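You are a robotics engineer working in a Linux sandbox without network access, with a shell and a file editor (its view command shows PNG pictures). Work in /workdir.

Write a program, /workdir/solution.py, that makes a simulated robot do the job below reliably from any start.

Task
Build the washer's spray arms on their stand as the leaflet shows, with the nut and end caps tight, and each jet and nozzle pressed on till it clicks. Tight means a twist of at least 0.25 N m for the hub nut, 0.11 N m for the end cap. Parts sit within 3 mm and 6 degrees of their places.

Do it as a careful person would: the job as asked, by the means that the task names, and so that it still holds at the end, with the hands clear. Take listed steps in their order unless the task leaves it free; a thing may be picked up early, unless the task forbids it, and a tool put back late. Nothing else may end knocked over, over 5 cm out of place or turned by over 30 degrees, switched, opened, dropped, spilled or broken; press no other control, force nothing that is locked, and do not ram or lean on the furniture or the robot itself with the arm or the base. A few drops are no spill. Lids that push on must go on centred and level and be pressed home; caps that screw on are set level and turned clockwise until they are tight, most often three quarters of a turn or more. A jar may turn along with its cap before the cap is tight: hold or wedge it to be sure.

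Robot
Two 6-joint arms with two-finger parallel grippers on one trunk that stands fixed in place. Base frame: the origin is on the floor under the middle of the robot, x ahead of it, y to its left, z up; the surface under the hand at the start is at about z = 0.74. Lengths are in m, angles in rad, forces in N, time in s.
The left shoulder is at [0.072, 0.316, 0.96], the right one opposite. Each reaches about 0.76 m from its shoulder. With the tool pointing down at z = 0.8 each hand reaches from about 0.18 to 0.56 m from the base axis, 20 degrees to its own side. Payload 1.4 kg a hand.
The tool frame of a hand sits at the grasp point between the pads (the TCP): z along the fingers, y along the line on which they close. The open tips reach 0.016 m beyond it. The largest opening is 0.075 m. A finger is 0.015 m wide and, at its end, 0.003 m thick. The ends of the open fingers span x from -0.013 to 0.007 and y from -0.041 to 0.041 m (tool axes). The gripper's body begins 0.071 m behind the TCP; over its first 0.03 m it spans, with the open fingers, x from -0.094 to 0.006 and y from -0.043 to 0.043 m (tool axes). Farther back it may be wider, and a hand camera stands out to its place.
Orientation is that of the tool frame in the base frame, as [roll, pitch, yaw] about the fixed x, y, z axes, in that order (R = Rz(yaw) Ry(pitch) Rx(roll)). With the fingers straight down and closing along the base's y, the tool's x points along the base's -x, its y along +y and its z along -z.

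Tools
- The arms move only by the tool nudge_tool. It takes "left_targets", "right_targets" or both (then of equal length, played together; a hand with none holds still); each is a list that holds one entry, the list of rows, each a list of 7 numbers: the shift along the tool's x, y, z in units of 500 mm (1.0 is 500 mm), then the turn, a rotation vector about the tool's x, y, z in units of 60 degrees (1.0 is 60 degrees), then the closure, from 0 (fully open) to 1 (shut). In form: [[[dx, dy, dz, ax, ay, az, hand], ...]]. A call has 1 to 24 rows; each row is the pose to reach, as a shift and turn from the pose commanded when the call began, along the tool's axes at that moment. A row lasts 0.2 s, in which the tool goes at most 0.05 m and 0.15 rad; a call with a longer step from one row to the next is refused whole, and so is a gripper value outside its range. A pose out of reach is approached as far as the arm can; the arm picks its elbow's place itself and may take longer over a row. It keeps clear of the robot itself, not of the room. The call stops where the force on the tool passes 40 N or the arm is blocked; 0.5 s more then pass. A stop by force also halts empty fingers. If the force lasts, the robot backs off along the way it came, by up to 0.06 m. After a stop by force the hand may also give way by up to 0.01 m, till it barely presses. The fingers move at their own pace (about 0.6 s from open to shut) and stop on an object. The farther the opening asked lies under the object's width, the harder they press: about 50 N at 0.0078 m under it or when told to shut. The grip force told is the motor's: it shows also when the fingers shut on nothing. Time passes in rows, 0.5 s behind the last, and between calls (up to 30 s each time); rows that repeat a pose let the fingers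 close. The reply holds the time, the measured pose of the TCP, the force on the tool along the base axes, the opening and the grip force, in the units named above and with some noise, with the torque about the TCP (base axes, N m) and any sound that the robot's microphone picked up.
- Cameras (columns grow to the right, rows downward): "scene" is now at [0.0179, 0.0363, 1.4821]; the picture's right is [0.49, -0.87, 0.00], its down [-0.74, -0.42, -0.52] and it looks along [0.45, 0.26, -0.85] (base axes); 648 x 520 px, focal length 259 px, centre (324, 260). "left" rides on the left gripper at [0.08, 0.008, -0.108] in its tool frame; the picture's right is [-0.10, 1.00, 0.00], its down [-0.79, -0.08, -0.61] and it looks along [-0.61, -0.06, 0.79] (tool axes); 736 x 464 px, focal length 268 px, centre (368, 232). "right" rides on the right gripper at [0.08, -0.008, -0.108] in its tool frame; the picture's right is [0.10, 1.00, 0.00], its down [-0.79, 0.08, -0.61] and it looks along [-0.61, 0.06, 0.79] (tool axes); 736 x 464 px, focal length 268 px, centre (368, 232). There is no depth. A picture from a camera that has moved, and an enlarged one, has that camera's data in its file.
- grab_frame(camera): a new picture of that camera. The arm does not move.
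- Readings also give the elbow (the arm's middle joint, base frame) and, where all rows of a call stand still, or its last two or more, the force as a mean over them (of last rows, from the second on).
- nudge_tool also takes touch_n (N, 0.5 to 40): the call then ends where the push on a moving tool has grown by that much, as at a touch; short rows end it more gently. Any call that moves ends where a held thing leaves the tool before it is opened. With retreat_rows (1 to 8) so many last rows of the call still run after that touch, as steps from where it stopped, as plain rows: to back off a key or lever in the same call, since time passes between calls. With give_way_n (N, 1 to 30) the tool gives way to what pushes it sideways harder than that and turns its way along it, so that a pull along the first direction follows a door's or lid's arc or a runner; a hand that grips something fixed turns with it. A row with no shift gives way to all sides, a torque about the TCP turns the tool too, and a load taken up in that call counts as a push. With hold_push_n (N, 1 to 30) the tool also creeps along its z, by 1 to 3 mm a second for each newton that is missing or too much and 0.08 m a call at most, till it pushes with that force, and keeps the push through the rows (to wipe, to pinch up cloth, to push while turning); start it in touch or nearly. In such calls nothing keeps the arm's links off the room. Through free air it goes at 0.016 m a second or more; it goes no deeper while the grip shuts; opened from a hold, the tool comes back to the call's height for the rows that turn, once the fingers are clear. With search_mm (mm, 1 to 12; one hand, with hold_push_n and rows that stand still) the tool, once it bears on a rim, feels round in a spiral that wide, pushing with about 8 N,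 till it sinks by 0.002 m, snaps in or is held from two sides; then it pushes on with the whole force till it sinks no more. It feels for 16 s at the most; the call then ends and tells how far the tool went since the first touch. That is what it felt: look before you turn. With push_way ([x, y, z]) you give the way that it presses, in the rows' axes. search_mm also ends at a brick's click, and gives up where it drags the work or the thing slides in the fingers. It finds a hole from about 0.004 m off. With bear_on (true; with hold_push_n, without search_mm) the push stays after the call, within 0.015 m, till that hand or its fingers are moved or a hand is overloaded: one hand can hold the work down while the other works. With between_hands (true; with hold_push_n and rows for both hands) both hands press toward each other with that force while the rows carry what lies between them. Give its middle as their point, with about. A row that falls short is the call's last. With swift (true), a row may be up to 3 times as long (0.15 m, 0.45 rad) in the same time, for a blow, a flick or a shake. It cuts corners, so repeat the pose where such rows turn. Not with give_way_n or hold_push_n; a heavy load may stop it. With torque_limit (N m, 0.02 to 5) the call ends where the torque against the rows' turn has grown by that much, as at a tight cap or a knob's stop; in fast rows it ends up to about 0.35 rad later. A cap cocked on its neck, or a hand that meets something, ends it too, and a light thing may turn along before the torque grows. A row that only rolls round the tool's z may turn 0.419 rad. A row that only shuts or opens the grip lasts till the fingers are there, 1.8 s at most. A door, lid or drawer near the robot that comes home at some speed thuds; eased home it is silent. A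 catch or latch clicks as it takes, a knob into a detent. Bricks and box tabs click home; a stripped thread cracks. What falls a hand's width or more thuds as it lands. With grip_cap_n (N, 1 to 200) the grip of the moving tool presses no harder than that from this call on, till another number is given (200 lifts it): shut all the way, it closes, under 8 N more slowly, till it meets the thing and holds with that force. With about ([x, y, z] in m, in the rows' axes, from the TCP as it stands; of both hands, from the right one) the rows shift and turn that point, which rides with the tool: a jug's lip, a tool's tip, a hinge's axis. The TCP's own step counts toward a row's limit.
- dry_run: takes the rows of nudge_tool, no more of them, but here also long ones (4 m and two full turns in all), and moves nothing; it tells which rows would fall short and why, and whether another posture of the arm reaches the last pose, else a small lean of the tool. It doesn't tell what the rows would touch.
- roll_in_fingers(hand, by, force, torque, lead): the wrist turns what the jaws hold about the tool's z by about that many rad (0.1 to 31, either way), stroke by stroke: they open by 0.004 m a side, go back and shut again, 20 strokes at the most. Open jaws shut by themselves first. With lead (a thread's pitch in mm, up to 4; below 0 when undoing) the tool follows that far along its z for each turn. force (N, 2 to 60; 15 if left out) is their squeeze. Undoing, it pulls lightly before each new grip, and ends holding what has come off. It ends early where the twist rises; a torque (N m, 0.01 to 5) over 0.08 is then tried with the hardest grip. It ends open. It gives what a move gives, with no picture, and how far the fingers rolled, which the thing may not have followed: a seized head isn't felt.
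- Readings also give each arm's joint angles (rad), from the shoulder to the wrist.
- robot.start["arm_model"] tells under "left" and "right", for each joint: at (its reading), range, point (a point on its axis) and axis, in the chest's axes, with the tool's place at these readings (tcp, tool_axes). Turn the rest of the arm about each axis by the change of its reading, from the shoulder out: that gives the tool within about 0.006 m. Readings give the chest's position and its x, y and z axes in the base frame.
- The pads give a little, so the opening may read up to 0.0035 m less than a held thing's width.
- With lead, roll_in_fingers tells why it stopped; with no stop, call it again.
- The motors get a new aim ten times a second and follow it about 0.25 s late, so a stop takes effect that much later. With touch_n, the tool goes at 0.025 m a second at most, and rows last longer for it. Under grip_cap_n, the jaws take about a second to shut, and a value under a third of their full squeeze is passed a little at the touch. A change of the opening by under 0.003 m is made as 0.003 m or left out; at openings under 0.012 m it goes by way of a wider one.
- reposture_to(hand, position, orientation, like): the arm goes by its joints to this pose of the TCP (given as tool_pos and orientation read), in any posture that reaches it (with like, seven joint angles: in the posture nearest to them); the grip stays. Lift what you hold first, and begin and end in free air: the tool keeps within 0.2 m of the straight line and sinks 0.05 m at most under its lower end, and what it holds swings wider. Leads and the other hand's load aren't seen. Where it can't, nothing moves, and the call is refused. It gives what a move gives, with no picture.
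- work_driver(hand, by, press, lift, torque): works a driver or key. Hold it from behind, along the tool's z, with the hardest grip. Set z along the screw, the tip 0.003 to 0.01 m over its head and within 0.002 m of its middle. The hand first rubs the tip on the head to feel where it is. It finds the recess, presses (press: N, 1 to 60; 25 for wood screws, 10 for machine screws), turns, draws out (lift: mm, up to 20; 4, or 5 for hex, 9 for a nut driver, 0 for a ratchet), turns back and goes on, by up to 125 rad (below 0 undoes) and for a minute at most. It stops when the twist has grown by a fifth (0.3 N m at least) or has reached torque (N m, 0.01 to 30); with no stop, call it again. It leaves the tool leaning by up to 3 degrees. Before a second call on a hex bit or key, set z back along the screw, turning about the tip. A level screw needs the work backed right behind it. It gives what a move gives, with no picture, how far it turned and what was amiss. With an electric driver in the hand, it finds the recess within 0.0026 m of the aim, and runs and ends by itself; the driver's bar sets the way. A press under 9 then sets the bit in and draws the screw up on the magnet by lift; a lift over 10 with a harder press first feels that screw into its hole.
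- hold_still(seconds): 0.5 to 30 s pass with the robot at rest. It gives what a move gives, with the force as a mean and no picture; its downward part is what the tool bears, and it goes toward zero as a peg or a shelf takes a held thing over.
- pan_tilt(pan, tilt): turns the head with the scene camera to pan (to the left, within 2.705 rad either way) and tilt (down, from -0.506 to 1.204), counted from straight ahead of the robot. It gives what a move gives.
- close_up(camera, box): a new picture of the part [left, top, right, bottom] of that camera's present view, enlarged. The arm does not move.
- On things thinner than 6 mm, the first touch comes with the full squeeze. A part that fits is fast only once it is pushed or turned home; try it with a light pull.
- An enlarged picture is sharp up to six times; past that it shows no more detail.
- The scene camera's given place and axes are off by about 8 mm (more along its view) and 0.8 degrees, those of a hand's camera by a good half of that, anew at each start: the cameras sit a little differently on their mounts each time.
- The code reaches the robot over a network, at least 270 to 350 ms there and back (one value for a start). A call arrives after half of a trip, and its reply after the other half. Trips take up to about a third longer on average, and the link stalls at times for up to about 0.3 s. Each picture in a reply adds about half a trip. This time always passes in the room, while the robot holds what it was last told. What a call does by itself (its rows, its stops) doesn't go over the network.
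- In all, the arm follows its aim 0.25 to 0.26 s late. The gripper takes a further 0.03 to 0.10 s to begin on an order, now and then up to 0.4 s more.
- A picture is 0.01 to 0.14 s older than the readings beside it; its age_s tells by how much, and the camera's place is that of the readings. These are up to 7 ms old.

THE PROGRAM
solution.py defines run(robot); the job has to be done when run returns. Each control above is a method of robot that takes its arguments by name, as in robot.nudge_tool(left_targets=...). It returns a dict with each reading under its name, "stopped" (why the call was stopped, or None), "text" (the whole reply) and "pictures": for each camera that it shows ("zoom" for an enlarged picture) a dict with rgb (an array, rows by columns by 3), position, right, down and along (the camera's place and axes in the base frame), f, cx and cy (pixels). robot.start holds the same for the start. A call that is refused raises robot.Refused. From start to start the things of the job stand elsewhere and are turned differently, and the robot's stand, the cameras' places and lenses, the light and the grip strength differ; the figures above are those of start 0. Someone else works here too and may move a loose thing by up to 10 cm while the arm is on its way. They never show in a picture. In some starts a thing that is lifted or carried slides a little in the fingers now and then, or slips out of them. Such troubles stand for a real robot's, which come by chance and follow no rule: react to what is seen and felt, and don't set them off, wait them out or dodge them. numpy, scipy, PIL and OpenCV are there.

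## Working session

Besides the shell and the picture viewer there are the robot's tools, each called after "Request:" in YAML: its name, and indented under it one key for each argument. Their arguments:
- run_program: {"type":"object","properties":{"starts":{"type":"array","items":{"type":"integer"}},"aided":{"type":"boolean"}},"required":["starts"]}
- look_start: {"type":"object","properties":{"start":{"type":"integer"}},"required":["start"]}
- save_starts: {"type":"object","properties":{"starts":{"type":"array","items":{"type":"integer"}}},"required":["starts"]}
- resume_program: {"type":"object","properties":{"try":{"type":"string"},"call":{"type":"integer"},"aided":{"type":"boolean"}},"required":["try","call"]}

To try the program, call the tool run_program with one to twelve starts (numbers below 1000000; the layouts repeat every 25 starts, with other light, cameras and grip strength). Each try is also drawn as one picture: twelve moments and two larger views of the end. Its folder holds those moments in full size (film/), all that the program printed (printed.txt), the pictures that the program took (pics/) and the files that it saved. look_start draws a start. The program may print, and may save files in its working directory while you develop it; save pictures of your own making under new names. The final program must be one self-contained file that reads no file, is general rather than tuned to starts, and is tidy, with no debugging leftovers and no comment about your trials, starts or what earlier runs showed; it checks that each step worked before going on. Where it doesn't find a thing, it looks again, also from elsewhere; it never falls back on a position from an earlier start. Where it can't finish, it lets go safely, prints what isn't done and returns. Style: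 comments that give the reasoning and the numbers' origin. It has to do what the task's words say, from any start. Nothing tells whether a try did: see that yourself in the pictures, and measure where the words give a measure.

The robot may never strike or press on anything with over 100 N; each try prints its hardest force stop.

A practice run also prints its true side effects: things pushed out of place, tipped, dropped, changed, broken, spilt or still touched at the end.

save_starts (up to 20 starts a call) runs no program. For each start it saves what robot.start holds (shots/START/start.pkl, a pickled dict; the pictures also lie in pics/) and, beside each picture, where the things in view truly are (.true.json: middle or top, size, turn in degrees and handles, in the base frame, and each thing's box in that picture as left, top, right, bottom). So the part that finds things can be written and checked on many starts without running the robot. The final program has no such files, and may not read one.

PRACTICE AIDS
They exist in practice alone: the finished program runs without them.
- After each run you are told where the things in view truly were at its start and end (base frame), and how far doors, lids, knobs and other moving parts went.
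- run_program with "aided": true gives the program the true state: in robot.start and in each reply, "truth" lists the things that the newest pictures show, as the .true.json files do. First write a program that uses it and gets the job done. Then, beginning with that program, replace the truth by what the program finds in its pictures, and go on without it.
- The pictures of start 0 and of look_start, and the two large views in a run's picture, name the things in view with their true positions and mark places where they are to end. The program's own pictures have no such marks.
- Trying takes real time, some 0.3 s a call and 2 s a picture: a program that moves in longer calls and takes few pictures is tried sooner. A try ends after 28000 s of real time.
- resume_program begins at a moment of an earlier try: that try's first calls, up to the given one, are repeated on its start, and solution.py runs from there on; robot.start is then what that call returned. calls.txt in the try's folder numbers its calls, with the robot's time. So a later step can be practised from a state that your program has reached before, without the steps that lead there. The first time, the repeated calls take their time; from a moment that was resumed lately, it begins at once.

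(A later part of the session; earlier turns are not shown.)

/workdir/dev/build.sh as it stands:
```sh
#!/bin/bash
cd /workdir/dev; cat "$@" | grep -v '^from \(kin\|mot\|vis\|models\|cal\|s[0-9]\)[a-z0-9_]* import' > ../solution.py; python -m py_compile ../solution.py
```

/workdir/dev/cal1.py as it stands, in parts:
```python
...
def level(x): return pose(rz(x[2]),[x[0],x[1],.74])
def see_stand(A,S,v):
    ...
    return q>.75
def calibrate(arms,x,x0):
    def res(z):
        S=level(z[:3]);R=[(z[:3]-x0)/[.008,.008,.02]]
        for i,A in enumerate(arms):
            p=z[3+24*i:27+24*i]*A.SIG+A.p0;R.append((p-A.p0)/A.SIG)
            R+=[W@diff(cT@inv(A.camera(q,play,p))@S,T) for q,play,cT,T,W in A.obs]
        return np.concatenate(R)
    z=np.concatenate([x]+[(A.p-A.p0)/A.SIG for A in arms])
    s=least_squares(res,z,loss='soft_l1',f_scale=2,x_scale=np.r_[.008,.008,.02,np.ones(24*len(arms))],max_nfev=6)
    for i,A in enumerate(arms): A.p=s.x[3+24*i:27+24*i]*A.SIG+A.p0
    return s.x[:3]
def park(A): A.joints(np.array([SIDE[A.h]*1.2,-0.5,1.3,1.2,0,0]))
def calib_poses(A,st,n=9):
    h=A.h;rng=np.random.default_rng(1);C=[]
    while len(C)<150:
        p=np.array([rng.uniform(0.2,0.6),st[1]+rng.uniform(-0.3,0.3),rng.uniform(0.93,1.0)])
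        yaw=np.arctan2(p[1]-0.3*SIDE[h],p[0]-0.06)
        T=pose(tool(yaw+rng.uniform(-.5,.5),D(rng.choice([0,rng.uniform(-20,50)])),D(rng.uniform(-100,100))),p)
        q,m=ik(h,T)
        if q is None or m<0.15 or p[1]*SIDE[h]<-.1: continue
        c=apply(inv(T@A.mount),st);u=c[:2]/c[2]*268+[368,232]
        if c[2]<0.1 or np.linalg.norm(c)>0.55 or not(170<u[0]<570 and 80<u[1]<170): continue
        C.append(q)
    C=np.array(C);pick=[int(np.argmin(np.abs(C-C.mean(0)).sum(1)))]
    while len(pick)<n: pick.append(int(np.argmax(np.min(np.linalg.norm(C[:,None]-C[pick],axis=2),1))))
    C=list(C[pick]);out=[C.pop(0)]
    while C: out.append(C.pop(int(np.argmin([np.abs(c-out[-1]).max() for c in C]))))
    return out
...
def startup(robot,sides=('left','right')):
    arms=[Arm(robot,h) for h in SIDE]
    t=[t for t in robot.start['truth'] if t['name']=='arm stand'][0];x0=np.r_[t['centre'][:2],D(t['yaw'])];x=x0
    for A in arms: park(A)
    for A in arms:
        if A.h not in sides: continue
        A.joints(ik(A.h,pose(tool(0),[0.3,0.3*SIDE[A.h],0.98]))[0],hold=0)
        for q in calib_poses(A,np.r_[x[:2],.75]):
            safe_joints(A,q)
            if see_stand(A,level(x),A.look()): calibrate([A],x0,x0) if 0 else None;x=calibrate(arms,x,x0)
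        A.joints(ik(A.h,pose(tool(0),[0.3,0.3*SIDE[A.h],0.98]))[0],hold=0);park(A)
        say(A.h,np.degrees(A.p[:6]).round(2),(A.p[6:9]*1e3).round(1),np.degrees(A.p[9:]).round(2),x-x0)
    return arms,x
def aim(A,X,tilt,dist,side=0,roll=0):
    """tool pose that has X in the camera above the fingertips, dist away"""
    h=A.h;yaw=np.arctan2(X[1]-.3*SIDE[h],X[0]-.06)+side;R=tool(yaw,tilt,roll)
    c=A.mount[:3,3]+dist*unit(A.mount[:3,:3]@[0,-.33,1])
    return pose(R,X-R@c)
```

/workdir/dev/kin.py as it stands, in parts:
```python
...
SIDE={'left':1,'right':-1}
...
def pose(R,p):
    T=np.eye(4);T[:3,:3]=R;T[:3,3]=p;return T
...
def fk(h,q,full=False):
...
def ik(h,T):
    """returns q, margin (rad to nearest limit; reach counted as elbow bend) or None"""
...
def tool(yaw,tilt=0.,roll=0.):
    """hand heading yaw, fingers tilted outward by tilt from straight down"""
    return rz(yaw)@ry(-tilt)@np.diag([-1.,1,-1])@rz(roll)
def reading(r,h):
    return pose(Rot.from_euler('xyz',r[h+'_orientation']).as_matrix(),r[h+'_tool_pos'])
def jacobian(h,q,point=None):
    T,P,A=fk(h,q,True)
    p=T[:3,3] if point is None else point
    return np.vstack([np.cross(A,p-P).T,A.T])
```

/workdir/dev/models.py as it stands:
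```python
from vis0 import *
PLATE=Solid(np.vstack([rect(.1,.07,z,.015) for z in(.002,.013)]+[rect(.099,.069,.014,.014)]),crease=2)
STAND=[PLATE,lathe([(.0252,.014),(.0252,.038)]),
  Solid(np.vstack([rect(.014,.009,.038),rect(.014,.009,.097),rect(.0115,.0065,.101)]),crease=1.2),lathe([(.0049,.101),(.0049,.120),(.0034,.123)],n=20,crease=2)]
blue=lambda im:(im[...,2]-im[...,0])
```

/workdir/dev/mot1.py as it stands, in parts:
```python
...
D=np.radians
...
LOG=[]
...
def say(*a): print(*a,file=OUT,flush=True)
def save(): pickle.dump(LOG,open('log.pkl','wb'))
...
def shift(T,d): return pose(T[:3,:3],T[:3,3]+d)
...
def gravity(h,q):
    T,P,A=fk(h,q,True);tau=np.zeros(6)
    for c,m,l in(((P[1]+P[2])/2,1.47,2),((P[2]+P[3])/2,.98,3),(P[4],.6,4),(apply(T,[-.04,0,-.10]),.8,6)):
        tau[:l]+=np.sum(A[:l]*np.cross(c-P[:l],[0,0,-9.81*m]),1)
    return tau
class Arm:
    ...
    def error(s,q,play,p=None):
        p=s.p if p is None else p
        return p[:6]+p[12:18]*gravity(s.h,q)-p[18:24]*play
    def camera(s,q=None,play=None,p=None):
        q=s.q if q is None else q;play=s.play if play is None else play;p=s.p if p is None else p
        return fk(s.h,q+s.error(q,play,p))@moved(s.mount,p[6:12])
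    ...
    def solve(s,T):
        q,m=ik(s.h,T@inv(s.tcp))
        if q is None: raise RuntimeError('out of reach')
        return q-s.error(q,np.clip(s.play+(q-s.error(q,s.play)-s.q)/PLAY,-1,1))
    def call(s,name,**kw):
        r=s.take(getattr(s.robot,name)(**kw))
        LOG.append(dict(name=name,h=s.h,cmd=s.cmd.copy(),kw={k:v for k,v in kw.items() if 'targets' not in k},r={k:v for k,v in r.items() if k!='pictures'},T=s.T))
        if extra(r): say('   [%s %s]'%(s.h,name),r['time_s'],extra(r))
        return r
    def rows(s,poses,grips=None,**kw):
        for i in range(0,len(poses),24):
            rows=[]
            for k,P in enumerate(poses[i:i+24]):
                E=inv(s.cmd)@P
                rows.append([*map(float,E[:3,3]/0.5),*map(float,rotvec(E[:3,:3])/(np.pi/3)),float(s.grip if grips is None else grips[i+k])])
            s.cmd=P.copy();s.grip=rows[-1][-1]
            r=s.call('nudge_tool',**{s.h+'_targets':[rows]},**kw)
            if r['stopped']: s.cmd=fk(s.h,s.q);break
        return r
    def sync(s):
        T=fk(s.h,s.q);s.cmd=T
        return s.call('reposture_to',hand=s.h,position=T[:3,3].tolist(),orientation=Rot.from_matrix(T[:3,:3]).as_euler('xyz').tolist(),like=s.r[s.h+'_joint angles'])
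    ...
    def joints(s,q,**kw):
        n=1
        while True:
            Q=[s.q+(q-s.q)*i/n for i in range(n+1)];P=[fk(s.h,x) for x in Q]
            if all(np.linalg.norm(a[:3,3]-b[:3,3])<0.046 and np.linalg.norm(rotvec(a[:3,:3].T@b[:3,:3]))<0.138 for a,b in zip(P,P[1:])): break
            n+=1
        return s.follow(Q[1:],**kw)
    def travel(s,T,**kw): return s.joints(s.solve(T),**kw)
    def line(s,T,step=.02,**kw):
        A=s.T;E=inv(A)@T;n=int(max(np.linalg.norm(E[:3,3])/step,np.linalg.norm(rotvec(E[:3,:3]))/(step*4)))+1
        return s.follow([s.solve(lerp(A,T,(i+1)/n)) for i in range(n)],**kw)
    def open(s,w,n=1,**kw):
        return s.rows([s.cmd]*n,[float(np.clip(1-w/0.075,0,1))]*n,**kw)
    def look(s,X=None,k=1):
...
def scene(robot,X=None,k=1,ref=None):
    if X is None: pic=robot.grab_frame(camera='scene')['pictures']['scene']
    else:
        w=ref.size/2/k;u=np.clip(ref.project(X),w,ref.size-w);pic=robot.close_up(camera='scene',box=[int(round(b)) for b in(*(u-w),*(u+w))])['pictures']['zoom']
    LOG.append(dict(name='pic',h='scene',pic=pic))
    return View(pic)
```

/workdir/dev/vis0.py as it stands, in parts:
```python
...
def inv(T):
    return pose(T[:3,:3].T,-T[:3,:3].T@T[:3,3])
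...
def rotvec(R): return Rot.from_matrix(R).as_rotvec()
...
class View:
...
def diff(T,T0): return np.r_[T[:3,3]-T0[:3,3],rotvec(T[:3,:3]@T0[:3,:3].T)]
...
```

View /workdir/pics/a.png

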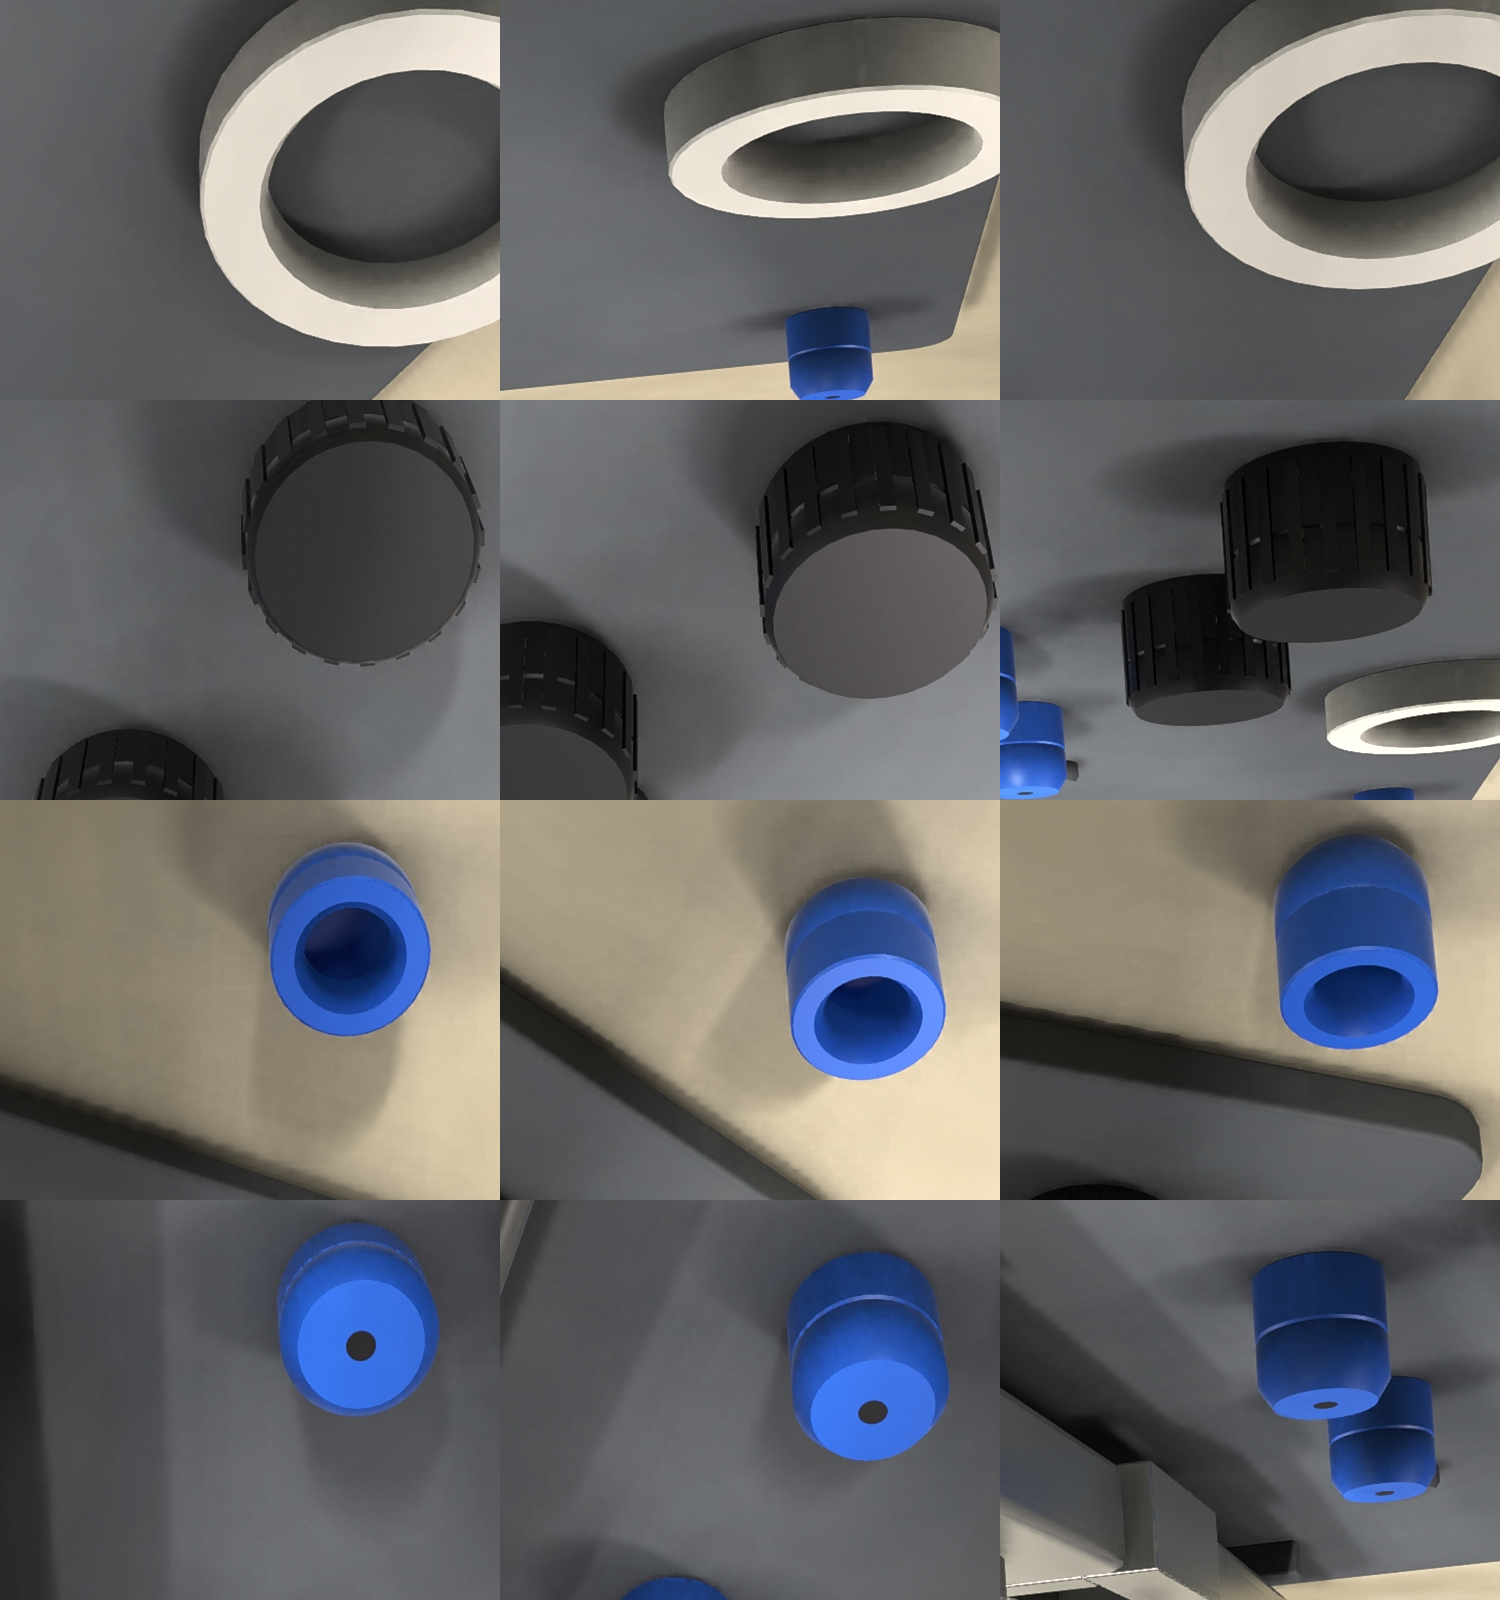

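View /workdir/pics/b.png

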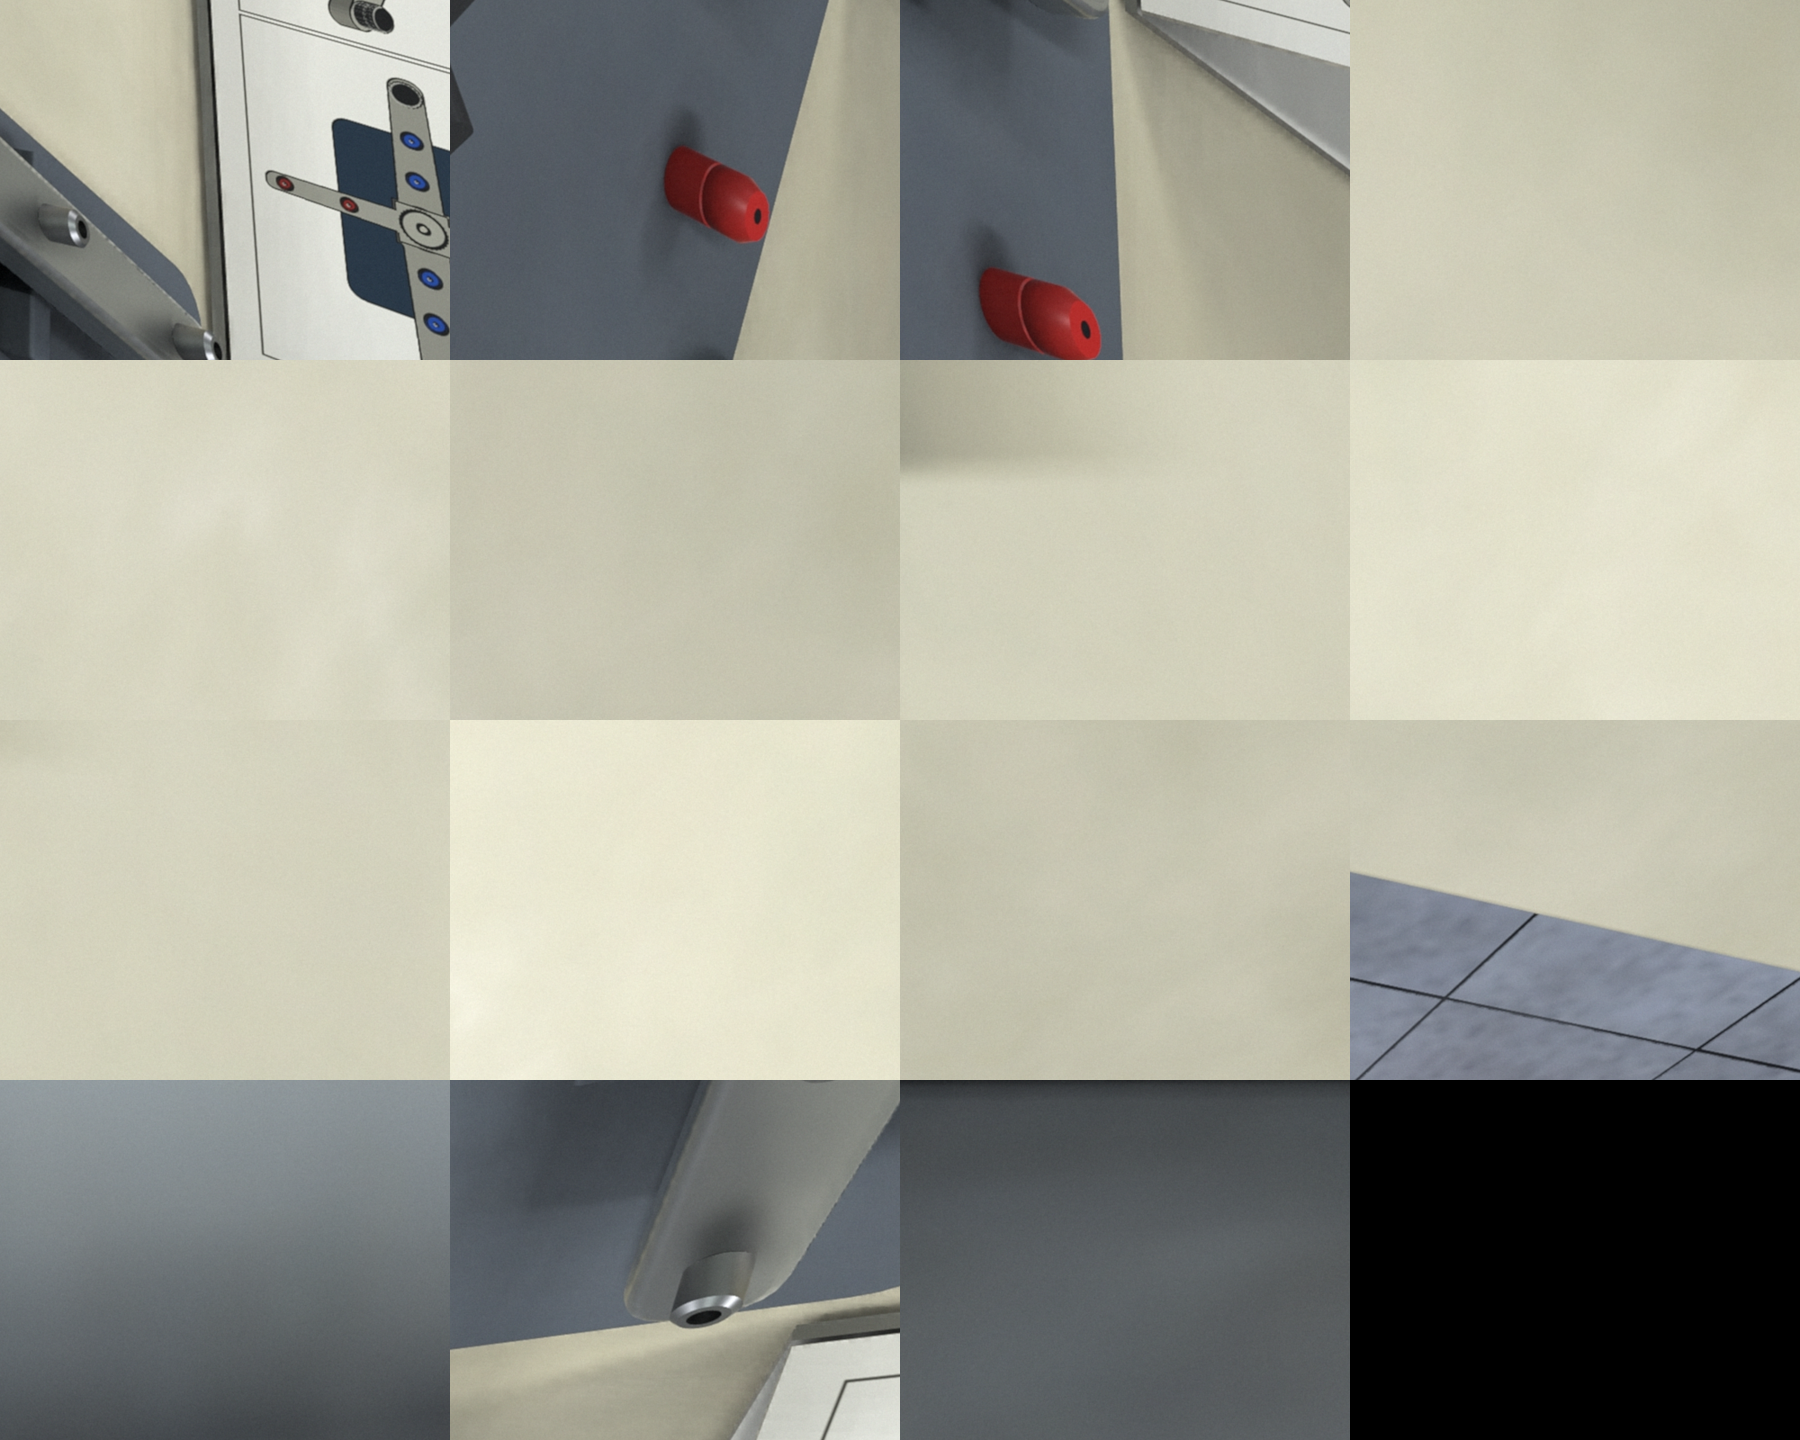

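```bash
cd /workdir/dev; python - <<'E'
import pickle
from vis0 import *
np.set_printoptions(precision=3,suppress=True,linewidth=160)
L=pickle.load(open('../runs/006_start1/log.pkl','rb'))
for i,l in enumerate(L):
    if l['name']!='pic' and 'out of reach' in l['r']['text']:
        print(i,l['r']['stopped'],[k for k in l['r'] if 'reach' in k],l['cmd'][:3,3],ik(l['h'],l['cmd'])[0],l['r'][l['h']+'_tool_pos'],ik(l['h'],reading(l['r'],l['h']))[0])
        print('   prev',L[i-1]['T'][:3,3],L[i-1].get('q'))
E
cat > t6.py <<'E'
import pickle
from cal1 import *
L=pickle.load(open('../runs/006_start1/log.pkl','rb'))
class Rb: start=pickle.load(open('../shots/1/start.pkl','rb'))
arms=[Arm(Rb,h) for h in SIDE];x0=np.array([.458,.048,D(108)])
for A in arms:
    for l in [l for l in L if l['name']=='pic' and l['h']==A.h][:9]:
        v=View(l['pic'],A.camera(l['q'],l['play']));v.q=l['q'];v.play=l['play']
        o=A.obs;A.obs=[];see_stand(A,level(x0),v);A.obs=o+A.obs
x=x0
for k in range(4):
    x=calibrate(arms,x,x0);print(x-x0)
    for A in arms: print(np.degrees(A.p[:6]),A.p[6:9]*1e3)
for A in arms:
  for q,play,cT,T,W in A.obs: print(diff(cT@inv(A.camera(q,play))@level(x),T)*[1e3,1e3,1e3,57,57,57])
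E
python t6.py
```

```text
32 None ['right hand out of reach, approached as far as the arm can'] [ 0.21  -0.185  0.942] [ 0.872 -0.995  2.667  0.677  0.233 -0.058] [0.2095, -0.1684, 0.9613] [ 0.424 -0.815  2.522  0.758 -0.273  0.326]
   prev [ 0.232 -0.16   1.006] [ 0.09  -0.658  2.431  0.792 -0.633  0.619]
45 None ['right hand out of reach, approached as far as the arm can'] [ 0.135 -0.507  1.282] [-1.209 -0.527  1.28   1.177  0.016 -0.012] [0.2037, -0.3072, 0.8808] [-0.577  0.519  2.137  1.309 -0.452 -0.007]
   prev [ 0.263 -0.302  0.901] None
106 None ['right hand out of reach, approached as far as the arm can'] [ 0.299 -0.3    0.991] [0.009 0.017 1.76  1.339 0.016 0.013] [0.1856, -0.2664, 0.9253] [-0.483  0.536  2.2    1.499 -0.599 -0.155]
   prev [0.14  0.504 1.267] None
117 None ['right hand out of reach, approached as far as the arm can'] [ 0.601 -0.302  0.805] [ 0.073  0.757  1.686 -0.075  0.325  0.276] [0.1807, -0.259, 0.9297] [-0.482  0.555  2.234  1.511 -0.632 -0.167]
   prev [ 0.188 -0.263  0.911] None
120 None ['right hand out of reach, approached as far as the arm can'] [ 0.575 -0.336  0.792] [-0.112  1.097  0.898  0.91  -0.121  0.031] [0.207, -0.2598, 0.924] [-0.487  0.602  2.17   1.501 -0.696 -0.069]
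   prev [ 0.205 -0.249  0.906] [-0.442  0.558  2.203  1.453 -0.696 -0.031]
123 None ['right hand out of reach, approached as far as the arm can'] [ 0.669 -0.32   0.825] [-0.024  0.96   1.182  0.237  0.032  0.013] [0.2523, -0.2775, 0.9123] [-0.481  0.649  1.985  1.498 -0.683  0.113]
   prev [ 0.287 -0.268  0.845] [-0.383  0.658  1.984  1.179 -0.672  0.186]
126 None ['right hand out of reach, approached as far as the arm can'] [ 0.426 -0.195  0.845] [ 0.268  0.791  1.288  1.172 -0.024  0.021] [0.2516, -0.2773, 0.914] [-0.481  0.648  1.986  1.506 -0.684  0.111]
   prev [ 0.255 -0.274  0.9  ] [-0.481  0.649  1.985  1.505 -0.683  0.112]
129 None ['right hand out of reach, approached as far as the arm can'] [ 0.401 -0.204  0.848] [ 0.247  0.372  1.907  0.641 -0.15  -0.362] [0.2351, -0.3316, 0.9251] [-0.798  0.556  2.04   1.51  -0.632  0.145]
   prev [ 0.28  -0.281  0.9  ] [-0.451  0.654  1.879  1.509 -0.678  0.112]
132 None ['right hand out of reach, approached as far as the arm can'] [ 0.267 -0.293  0.788] [-0.034  0.215  2.442  0.464 -0.006  0.295] [0.2395, -0.341, 0.9226] [-0.801  0.557  1.998  1.507 -0.603  0.17 ]
   prev [ 0.244 -0.338  0.908] [-0.78   0.56   1.994  1.509 -0.598  0.139]
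135 None ['right hand out of reach, approached as far as the arm can'] [ 0.49  -0.178  0.852] [0.285 1.121 0.637 1.464 0.03  0.015] [0.2704, -0.5, 0.8966] [-1.142  0.742  1.557  1.506 -0.527  0.704]
   prev [ 0.371 -0.365  0.943] [-0.52   0.076  1.988  0.889 -0.39   0.756]
137 None ['right hand out of reach, approached as far as the arm can'] [ 0.332 -0.439  0.869] [-0.736  0.666  1.581  1.256 -0.399  0.382] [0.2285, -0.4745, 0.9463] [-1.263  0.413  1.816  1.519 -0.483  0.904]
   prev [ 0.28  -0.503  0.887] [-1.142  0.742  1.556  1.509 -0.529  0.705]
138 None ['right hand out of reach, approached as far as the arm can'] [ 0.474 -0.189  0.858] [ 0.257  0.546  1.609  0.682 -0.112 -0.391] [0.4835, -0.4436, 0.8922] [-0.464  1.069  0.622  1.517 -0.365  0.046]
   prev [ 0.236 -0.479  0.938] None
142 None ['right hand out of reach, approached as far as the arm can'] [ 0.53  -0.183  0.847] [ 0.229  0.794  1.24   0.818 -0.145 -0.388] [0.3654, -0.4916, 0.915] [-0.593  0.663  1.223  1.504  0.177  1.251]
   prev [ 0.464 -0.356  0.904] [-0.118  0.431  1.588  0.951  0.326  1.017]
144 None ['right hand out of reach, approached as far as the arm can'] [ 0.467 -0.348  0.843] [-0.065  0.454  1.832  0.523  0.313  0.779] [0.3662, -0.4892, 0.9151] [-0.591  0.663  1.224  1.51   0.17   1.278]
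   prev [ 0.381 -0.49   0.91 ] [-0.593  0.664  1.223  1.509  0.176  1.255]
147 None ['right hand out of reach, approached as far as the arm can'] [ 0.505 -0.183  0.849] [ 0.255  0.476  1.84   0.228 -0.002  0.015] [0.4425, -0.4854, 0.9516] [-0.444  0.733  0.918  1.501  0.254  1.148]
   prev [ 0.519 -0.369  0.922] [-0.127  0.592  1.278  1.032  0.342  0.967]
149 None ['right hand out of reach, approached as far as the arm can'] [ 0.527 -0.173  0.843] [ 0.377  0.485  2.082 -0.322  0.403  0.289] [0.4401, -0.4841, 0.9499] [-0.446  0.728  0.934  1.507  0.253  1.193]
   prev [ 0.458 -0.48   0.95 ] [-0.444  0.735  0.912  1.511  0.254  1.154]
152 None ['right hand out of reach, approached as far as the arm can'] [ 0.581 -0.183  0.828] [ 0.218  0.798  1.374  0.418 -0.002  0.014] [0.4368, -0.4822, 0.9483] [-0.447  0.728  0.942  1.518  0.252  1.207]
   prev [ 0.457 -0.479  0.947] [-0.446  0.728  0.933  1.507  0.253  1.198]
155 None ['right hand out of reach, approached as far as the arm can'] [ 0.575 -0.23   0.849] [0.131 0.634 1.62  0.216 0.03  0.172] [0.4313, -0.4792, 0.9418] [-0.448  0.722  0.981  1.513  0.247  1.226]
   prev [ 0.453 -0.478  0.944] [-0.447  0.727  0.947  1.516  0.251  1.21 ]
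158 None ['right hand out of reach, approached as far as the arm can'] [ 0.512 -0.302  0.842] [-0.007  1.079  0.75   1.348 -0.004  0.015] [0.4489, -0.4666, 0.9464] [-0.399  0.746  0.918  1.512  0.252  1.171]
   prev [ 0.48  -0.468  0.943] [-0.394  0.746  0.919  1.43   0.254  1.075]
160 None ['right hand out of reach, approached as far as the arm can'] [ 0.482 -0.308  0.85 ] [-0.036  0.54   1.656  0.643 -0.146 -0.391] [0.4197, -0.4522, 0.9701] [-0.392  0.55   1.14   1.514  0.276  1.517]
   prev [ 0.465 -0.461  0.943] [-0.399  0.745  0.92   1.513  0.252  1.179]
163 None ['right hand out of reach, approached as far as the arm can'] [ 0.453 -0.319  0.846] [0.06  0.247 2.231 0.054 0.42  0.682] [0.4179, -0.452, 0.9666] [-0.392  0.55   1.155  1.516  0.281  1.56 ]
   prev [ 0.436 -0.448  0.968] [-0.392  0.55   1.142  1.515  0.277  1.532]
166 None ['right hand out of reach, approached as far as the arm can'] [ 0.379 -0.278  0.834] [ 0.065  0.544  1.741  0.929 -0.004  0.016] [0.4227, -0.4122, 0.9989] [-0.21   0.45   1.187  1.508  0.457  1.476]
   prev [ 0.448 -0.385  0.975] [-0.146  0.442  1.29   1.387  0.473  1.421]
168 None ['right hand out of reach, approached as far as the arm can'] [ 0.378 -0.305  0.878] [-0.029  0.198  2.005  0.706 -0.011  0.038] [0.4226, -0.411, 0.9987] [-0.209  0.449  1.189  1.514  0.454  1.503]
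   prev [ 0.437 -0.404  0.997] [-0.21   0.45   1.187  1.514  0.452  1.481]
171 None ['right hand out of reach, approached as far as the arm can'] [ 0.338 -0.28   0.833] [ 0.069 -0.11   2.636  0.027  0.     0.017] [0.4158, -0.4049, 0.9902] [-0.164  0.448  1.238  1.504  0.523  1.459]
   prev [ 0.452 -0.389  0.959] [-0.148  0.444  1.357  1.241  0.46   1.044]
173 None ['right hand out of reach, approached as far as the arm can'] [ 0.013 -0.299  0.911] [-0.082  0.774  2.636  1.187  0.081  0.254] [0.4151, -0.4052, 0.9905] [-0.166  0.45   1.234  1.511  0.523  1.467]
   prev [ 0.431 -0.397  0.988] [-0.165  0.448  1.236  1.507  0.523  1.466]
176 None ['right hand out of reach, approached as far as the arm can'] [ 0.431 -0.345  0.873] [-0.117  0.396  1.765  0.737 -0.007 -0.058] [0.4141, -0.3765, 1.0479] [0.007 0.293 1.272 1.51  0.736 1.519]
   prev [ 0.428 -0.408  0.989] [-0.19   0.446  1.239  1.456  0.523  1.188]
179 None ['right hand out of reach, approached as far as the arm can'] [ 0.363 -0.292  0.829] [ 0.231 -0.015  2.83  -0.52   0.479  0.387] [0.4148, -0.3839, 1.0557] [0.058 0.299 1.297 1.499 0.91  1.463]
   prev [ 0.439 -0.381  1.024] [0.002 0.247 1.465 1.185 0.79  1.038]
181 None ['right hand out of reach, approached as far as the arm can'] [ 0.485 -0.116  0.819] [ 0.393  0.771  1.391  0.723 -0.145 -0.389] [0.414, -0.3842, 1.056] [0.059 0.299 1.296 1.506 0.914 1.474]
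   prev [ 0.426 -0.374  1.055] [0.059 0.299 1.296 1.506 0.912 1.474]
184 None ['right hand out of reach, approached as far as the arm can'] [ 0.467 -0.22   0.904] [0.368 0.269 1.939 0.424 0.633 0.847] [0.4143, -0.3841, 1.0561] [0.059 0.299 1.295 1.506 0.912 1.478]
   prev [ 0.426 -0.375  1.055] [0.059 0.299 1.296 1.505 0.913 1.474]
187 None ['right hand out of reach, approached as far as the arm can'] [ 0.475 -0.114  0.825] [ 0.42   0.514  1.884  0.163 -0.002  0.015] [0.3965, -0.3817, 1.0735] [0.123 0.241 1.363 1.502 1.041 1.279]
   prev [ 0.456 -0.275  0.963] [0.327 0.134 1.972 0.485 0.899 0.707]
189 None ['right hand out of reach, approached as far as the arm can'] [ 0.302 -0.3    0.982] [-0.009  0.017  1.793  1.294 -0.016 -0.014] [0.3952, -0.3819, 1.0733] [0.122 0.243 1.361 1.515 1.041 1.291]
   prev [ 0.407 -0.371  1.071] [0.123 0.243 1.362 1.511 1.042 1.289]
190 None ['right hand out of reach, approached as far as the arm can'] [ 0.14  -0.505  1.282] [-1.209 -0.527  1.28   1.177 -0.016 -0.014] [0.3947, -0.3822, 1.0737] [0.123 0.243 1.362 1.52  1.046 1.307]
   prev [ 0.406 -0.372  1.071] None
[ 0.001  -0.0014 -0.0029]
[ 1.0118  0.3207  0.6708  0.6678  0.5509 -1.3895] [ 0.3512 -0.5409 -0.3997]
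[ 0.6741 -1.0431 -1.0028 -0.646  -0.9237 -0.1743] [ 0.1695  0.2222 -0.9915]
[0.0021 0.0008 0.0028]
[ 1.8222  0.0443  0.4487  0.8485  1.5161 -2.7653] [ 1.8424 -3.3016 -2.2746]
[ 0.8133 -1.0428 -0.9098 -0.7959 -1.1195 -0.5461] [-0.2753  0.2139 -1.8538]
[0.0021 0.0021 0.0053]
[ 1.8518  0.0854  0.3581  0.8116  1.5303 -2.9224] [ 2.2145 -3.6645 -2.4805]
[ 0.4997 -1.0708 -0.7587 -0.6637 -0.7775 -0.5105] [-0.3122  0.186  -2.3303]
[0.0027 0.0055 0.0238]
[ 2.2347  0.4052  0.0885  0.8902  1.4799 -3.3676] [ 2.703  -4.7281 -4.0301]
[ 0.8013 -0.722  -0.5948 -1.588  -1.1428 -1.0591] [-0.8551  0.5353 -3.997 ]
[-0.4839  2.0116 -0.2574  0.6012 -0.2464 -0.1034]
[ 3.9088 -2.1172  0.8461  0.0823 -0.2616 -0.1174]
[ 1.0446  0.5937 -1.4599  0.2673 -0.0726 -0.1461]
[-0.3631  0.3853  0.1156  0.5509  0.5002 -0.1706]
[ 2.1323 -2.8783  3.2483 -0.374  -0.4053 -0.3229]
[ 0.9054  0.0786 -0.315  -0.0266 -0.5663 -0.6355]
[ 3.1    -0.7736  2.3603 -0.3697 -0.732  -0.3094]
[-0.2083  0.4247 -1.1581  0.181   0.0022 -0.0545]
[-0.2053 -0.4947 -2.6624 -0.0898 -0.0287 -0.5716]
[-0.5631 -2.9395 -2.2696 -0.1074 -0.9582  0.0288]
[-0.3377 -0.8977 -0.3161  0.1418 -0.8138 -0.0877]
[-2.7925  0.1933  0.9118  0.2874 -0.9288  0.0227]
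[-3.3828 -3.6507 -0.5109 -0.0077 -1.0111  0.3369]
[-3.645  -4.2504 -0.9968 -0.0822 -0.7396  0.105 ]
[-1.3912 -1.2374 -5.8366 -0.1707 -0.824  -0.156 ]
```

```bash
cd /workdir/dev; python - <<'E'
s=open('cal1.py').read()
a=s.index('def calibrate');b=s.index('def park')
s=s[:a]+'''def calibrate(arms,x,x0):
    n=3+24*len(arms)
    for it in range(4):
        S=level(x);sig=np.concatenate([[.008,.008,.02]]+[A.SIG for A in arms])
        H=np.diag(1/sig**2);b=-np.concatenate([x-x0]+[A.p-A.p0 for A in arms])/sig**2
        for i,A in enumerate(arms):
            for q,play,cT,T,W in A.obs:
                cam=A.camera(q,play);r=W@diff(T,cT@inv(cam)@S);J=np.zeros((6,n));J[[0,1,5],[0,1,2]]=1
                Jq=-jacobian(A.h,q+A.error(q,play),S[:3,3]);R=cam[:3,:3]@A.mount[:3,:3].T
                Jm=-np.vstack([np.c_[R,np.cross(R.T,S[:3,3]-cam[:3,3]).T],np.c_[0*R,R]])
                J[:,3+24*i:27+24*i]=np.c_[Jq,Jm,Jq*gravity(A.h,q),-Jq*play]
                J=W@J;w=1/(1+r@r/(1e4,100,30,30)[it]);H+=w*J.T@J;b+=w*J.T@r
        d=np.linalg.solve(H,b);x=x+d[:3]
        for i,A in enumerate(arms): A.p=A.p+d[3+24*i:27+24*i]
    return x
'''+s[b:]
s=s.replace("calibrate([A],x0,x0) if 0 else None;","").replace("p=np.array([rng.uniform(0.2,0.6)","p=np.array([rng.uniform(0.28,0.6)")
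open('cal1.py','w').write(s)
s=open('mot1.py').read()
s=s.replace("""            if r['stopped']: s.cmd=fk(s.h,s.q);break
""","""            if 'out of reach' in r['text']: s.sync();break
            if r['stopped']: s.cmd=fk(s.h,s.q);break
""")
open('mot1.py','w').write(s)
E
python t6.py
cat > e5.py <<'E'
def run(robot):
    try:
        (L,R),x=startup(robot)
        A=R
        A.joints(ik(A.h,pose(tool(0),[0.35,0.3*SIDE[A.h],0.98]))[0])
        # platform probe
        def probe(T):
            E=inv(A.cmd)@T;M=inv(A.cmd)@pose(T[:3,:3],[.36,T[1,3],T[2,3]])
            t=robot.dry_run(right_targets=[[[*(X[:3,3]/.5).tolist(),*(rotvec(X[:3,:3])/(np.pi/3)).tolist(),0.] for X in(M,E)]])['text']
            return t
        for y,z,yaw in((-.15,.75,0),(-.15,.80,0),(-.15,.85,0),(-.15,.90,0),(-.15,.95,0),(-.15,.75,1.57),(-.15,.85,1.57),(-.15,.9,1.57),(-.45,.75,0),(-.55,.75,-.5),(-.55,.75,-1.57),(-.0,.78,1.)):
            say(y,z,yaw,probe(pose(tool(yaw),[.08,y,z])))
        A.open(.075)
        seen=set()
        for t in robot.start['truth']:
            X=np.array(t['centre']);key=(t['name'],t['tilt'])
            if (X[1]>.05)!=(A.h=='left') or key in seen or t['name']=='arm stand': continue
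            seen.add(key)
            spots=[X] if 'arm'!=t['name'][-3:] else [X+[d*t['size'][0],0,0] for d in(-.42,-.2,0,.3)]
            for Y in spots:
                n=0
                for tilt,side in((0,0),(20,.4),(55,-.3),(35,0),(45,0)):
                    if n==3: break
                    T=aim(A,Y,D(tilt),.2 if tilt<50 else .24,side)
                    T=shift(T,[0,0,max(0,.83-T[2,3])])
                    q,m=ik(A.h,T)
                    if q is None or m<.1: continue
                    A.travel(T);n+=1
                    v=A.look(Y,5.75 if max(t['size'])<.04 else 3);LOG[-1]['thing']=t
        A.joints(ik(A.h,pose(tool(0),[0.35,0.3*SIDE[A.h],0.98]))[0],hold=0);park(A)
        # stand
        A=L;S=level(x);yaw=x[2]+np.pi/2-np.pi*np.round((x[2]+np.pi/2+.55)/np.pi);say('yaw',yaw)
        A.joints(ik(A.h,pose(tool(0),[0.35,0.3*SIDE[A.h],0.98]))[0],hold=0)
        yaw=D(108-180);G=pose(tool(yaw,D(25)),S[:3,3]+[0,0,.07])
        A.travel(shift(G,[0,0,.09]));A.open(.05,2);A.line(G);A.look()
        f0=A.call('hold_still',seconds=.5)['left_force']
        A.open(0,3);say(A.width,A.r['left_finger_force']);A.look()
        for k in range(4):
            A.rows([shift(A.cmd,[0,0,.01])]*3);say(f0,A.force,A.T[:3,3],A.width);A.look()
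            scene(robot,S[:3,3],4,scene(robot))
        A.rows([shift(A.cmd,[-.12*k/8,0,0]) for k in range(1,9)]);say(A.force,A.T[:3,3]);A.look()
        for k in range(4):
            A.rows([shift(A.cmd,[0,0,-.01])]*3);say(A.force,A.T[:3,3])
        A.open(.05,3);A.line(shift(A.T,[0,0,.1]));A.look()
    finally: save()
E
./build.sh kin.py vis0.py models.py mot1.py cal1.py e5.py
```

```text
[0.0027 0.0098 0.0399]
[ 2.8594 -0.1462 -0.0831  1.1527  1.6534 -3.5114] [ 3.5166 -5.9492 -2.994 ]
[ 1.4274 -1.0439  0.5709 -3.6411 -0.5481 -1.4151] [ 0.4753 -0.8911 -8.1343]
[0.0027 0.0098 0.0399]
[ 2.8592 -0.1468 -0.0829  1.1527  1.653  -3.5114] [ 3.5151 -5.9496 -2.9931]
[ 1.4276 -1.0439  0.5707 -3.641  -0.548  -1.4151] [ 0.4754 -0.891  -8.1338]
[0.0027 0.0098 0.0399]
[ 2.8592 -0.1468 -0.0829  1.1527  1.653  -3.5114] [ 3.5151 -5.9496 -2.9931]
[ 1.4276 -1.0439  0.5707 -3.641  -0.548  -1.4151] [ 0.4754 -0.891  -8.1338]
[0.0027 0.0098 0.0399]
[ 2.8592 -0.1468 -0.0829  1.1527  1.653  -3.5114] [ 3.5151 -5.9496 -2.9931]
[ 1.4276 -1.0439  0.5707 -3.641  -0.548  -1.4151] [ 0.4754 -0.891  -8.1338]
[-0.5071  1.6656 -0.3169  0.586  -0.3017  0.0646]
[ 1.132  -0.6456  0.6268  0.0176 -0.1686  0.0422]
[ 0.2918 -0.0443 -0.9892  0.0994 -0.3923 -0.0302]
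[-0.6877  0.3592 -0.0209  0.2809 -0.0413 -0.052 ]
[ 0.365  -0.4716  1.7594 -0.252  -0.28   -0.1487]
[-0.1225 -0.3178 -0.315   0.165  -0.535  -0.279 ]
[ 0.5186  0.4254 -1.199   0.1169 -0.4865 -0.1282]
[-0.0006  0.2299 -0.3551  0.3305 -0.2215  0.1463]
[ 0.7779 -0.6397 -0.7507  0.0222 -0.5193 -0.0788]
[ 0.568   0.3795 -0.8045  0.0573 -0.5154  0.0398]
[ 0.0939 -0.3458  0.5066  0.1486 -0.0727 -0.0715]
[ 0.5634  0.1912 -0.1185  0.1599 -0.1011  0.1323]
[-0.8112 -0.4012  0.7949  0.2238 -0.1779  0.3845]
[-0.8483 -0.8438  0.2261  0.14   -0.1     0.1857]
[-0.1682  0.0526 -0.3035  0.0209  0.1588  0.0968]
```

Request:
run_program:
  starts: [1]
  aided: true

```text
start 1: the program ran to its end; ended at 234 s after 147 calls; force stops 0; side effects: none; picture: runs/007_start1/film.png
truly, at the start (base frame, m): arm stand middle [0.458, 0.048, 0.802], turned 108.0 degrees; bearing ring middle [0.542, 0.449, 0.752], turned -14.0 degrees; wash arm middle [0.545, 0.29, 0.772], turned 0.0 degrees; arm spacer middle [0.718, -0.311, 0.757], turned 24.0 degrees; rinse arm middle [0.545, -0.17, 0.768], turned 0.0 degrees; thrust washer middle [0.505, -0.3, 0.76], turned -90.0 degrees; hub nut middle [0.38, -0.277, 0.758], turned 39.0 degrees; end cap middle [0.41, 0.42, 0.757], turned -90.0 degrees; end cap middle [0.46, 0.4, 0.757], turned -141.0 degrees; wash jet middle [0.333, 0.431, 0.749], turned 56.0 degrees; wash jet middle [0.47, 0.355, 0.757], turned -90.0 degrees; wash jet middle [0.674, 0.444, 0.757], turned -60.0 degrees; rinse nozzle middle [0.458, -0.324, 0.757], turned -103.0 degrees; rinse nozzle middle [0.507, -0.097, 0.749], turned 66.0 degrees; rinse nozzle middle [0.51, -0.238, 0.757], turned -84.0 degrees; rinse nozzle middle [0.673, -0.251, 0.757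], turned -102.0 degrees
truly, at the end (base frame, m): arm stand middle [0.385, 0.063, 0.802], turned 111.0 degrees; wash arm middle [0.545, 0.29, 0.772], turned 0.0 degrees; arm spacer middle [0.718, -0.311, 0.757], turned 24.0 degrees; rinse arm middle [0.545, -0.17, 0.768], turned 0.0 degrees; thrust washer middle [0.505, -0.3, 0.76], turned -90.0 degrees; hub nut middle [0.38, -0.277, 0.758], turned 39.0 degrees; end cap middle [0.41, 0.42, 0.757], turned -90.0 degrees; end cap middle [0.46, 0.4, 0.757], turned -141.0 degrees; wash jet middle [0.333, 0.431, 0.749], turned 56.0 degrees; wash jet middle [0.47, 0.355, 0.757], turned -90.0 degrees; rinse nozzle middle [0.458, -0.324, 0.757], turned -103.0 degrees; rinse nozzle middle [0.507, -0.097, 0.749], turned 66.0 degrees; rinse nozzle middle [0.51, -0.238, 0.757], turned -84.0 degrees; rinse nozzle middle [0.673, -0.251, 0.757], turned -102.0 degrees; spray arm nozzle board middle [0.545, -0.245, 0.752], turned -90.0 degrees; spray arm jet board middle [0.545, 0.365, 0.748], turned -90.0 degrees
```

```bash
cd /workdir; d=$(ls -d runs/* | tail -1); cut -c1-330 $d/out.txt
```

```text
stand left [13.5 -5.1  3.5  1.  -2.4 -3.4] 0.96
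stand left [ 2.6 -0.2  2.5  0.5 -0.8  0.3] 0.95
stand left [-2.7 -1.2  1.1  0.6  0.5  0.1] 0.93
stand left [-2.7 -0.4 -0.4  0.2  0.1 -0.3] 0.92
stand left [-1.9  1.3 -1.9  0.3 -0.2 -0.2] 0.94
stand left [-0.8 -1.2  0.1 -0.1 -0.  -0.1] 0.95
stand left [ 1.  -2.4  1.  -0.7 -0.1  0.1] 0.97
stand left [-0.4 -0.5  2.3 -1.   0.4  0.3] 0.95
stand left [-1.  -0.8 -1.3 -0.3  0.4  0. ] 0.95
left [ 0.94 -0.19  0.55  0.85  1.56 -3.61] [ 3.2 -6.  -4.6] [-0.27 -0.08 -0.01  0.    0.03  0.01  0.39  0.18  0.02  0.17  0.01  0.08  0.06  0.06  0.07] [-0.0058 -0.0021  0.0091]
stand right [  5.8 -14.6 -16.9  -1.9   2.3  -1.3] 0.95
stand right [ 7.3 -0.4 -1.5  0.4  0.2  0.2] 0.95
stand right [-5.1 -0.6 -5.7 -0.5  1.   0.2] 0.93
stand right [-1.2 -0.9  3.9 -0.  -0.4  0.1] 0.92
stand right [-6.6 -0.7  1.7 -0.5 -0.2 -0.1] 0.95
stand right [ 4.  -2.2 -2.9 -0.3  0.1  0.2] 0.96
stand right [ 0.5 -1.  -0.8  0.3  0.2  0.1] 0.94
stand right [ 2.9 -1.  -1.6 -0.3 -0.1 -0.1] 0.91
stand right [-1.3 -1.5 -2.5 -0.2  0.2 -0.3] 0.9
right [ 1.28 -1.48  2.08 -4.74 -0.79 -1.23] [ -0.   -0.6 -11.8] [-0.27  0.24 -0.03  0.    0.1   0.01 -0.04 -0.09 -0.02  0.13  0.    0.    0.06  0.18  0.08] [0.0008 0.0083 0.0347]
-0.15 0.75 0 right hand would fall short: row 2 (row 2: the arm would meet the robot's body; short by 0.177 m and 0.0 rad; no clear posture reaches the last pose from here)
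-0.15 0.8 0 right hand would fall short: row 2 (row 2: the arm would meet the robot's body; short by 0.092 m and 0.0 rad; no clear posture reaches the last pose from here)
-0.15 0.85 0 right hand would fall short: row 2 (row 2: the arm would meet the robot's body; short by 0.093 m and 0.0 rad; no clear posture reaches the last pose from here)
-0.15 0.9 0 every row is in reach
-0.15 0.95 0 every row is in reach
-0.15 0.75 1.57 right hand would fall short: row 2 (row 2: the arm would meet the robot's body; short by 0.149 m and 0.0 rad; no clear posture reaches the last pose from here)
-0.15 0.85 1.57 right hand would fall short: row 2 (row 2: the arm would meet the robot's body; short by 0.131 m and 0.0 rad; no clear posture reaches the last pose from here)
-0.15 0.9 1.57 right hand would fall short: row 2 (row 2: the arm would meet the robot's body; short by 0.003 m and 0.0 rad; another posture of the arm reaches the last pose)
-0.45 0.75 0 right hand would fall short: row 2 (row 2: the arm would meet the robot's body; short by 0.091 m and 0.0 rad; no clear posture reaches the last pose from here)
-0.55 0.75 -0.5 every row is in reach
-0.55 0.75 -1.57 every row is in reach
-0.0 0.78 1.0 right hand would fall short: row 2 (row 2: the arm would meet the robot's body; short by 0.141 m and 0.0 rad; no clear posture reaches the last pose from here)
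yaw 0.3488702259720622
0.0179 52.3
[0.5, -1.1, 2.6] [-3.3 -0.3  0.3] [0.4581 0.0561 0.8106] 0.0179
[0.5, -1.1, 2.6] [-6.4 -0.2 -3.3] [0.4581 0.0562 0.811 ] 0.0179
[0.5, -1.1, 2.6] [-4.8 -0.4 -8.5] [0.4575 0.0567 0.8114] 0.0179
[0.5, -1.1, 2.6] [ -6.4   0.  -12.5] [0.4567 0.0573 0.8115] 0.0179
[ 19.8  -5.5 -15.4] [0.392  0.0625 0.8225]
[16.4 -4.7 -8.2] [0.3766 0.0658 0.8194]
[16.1 -3.3 -2.6] [0.3763 0.0656 0.8188]
[14.2 -0.9  3.2] [0.3766 0.0655 0.8177]
[11.7  0.8  6.2] [0.3769 0.0645 0.8151]
```

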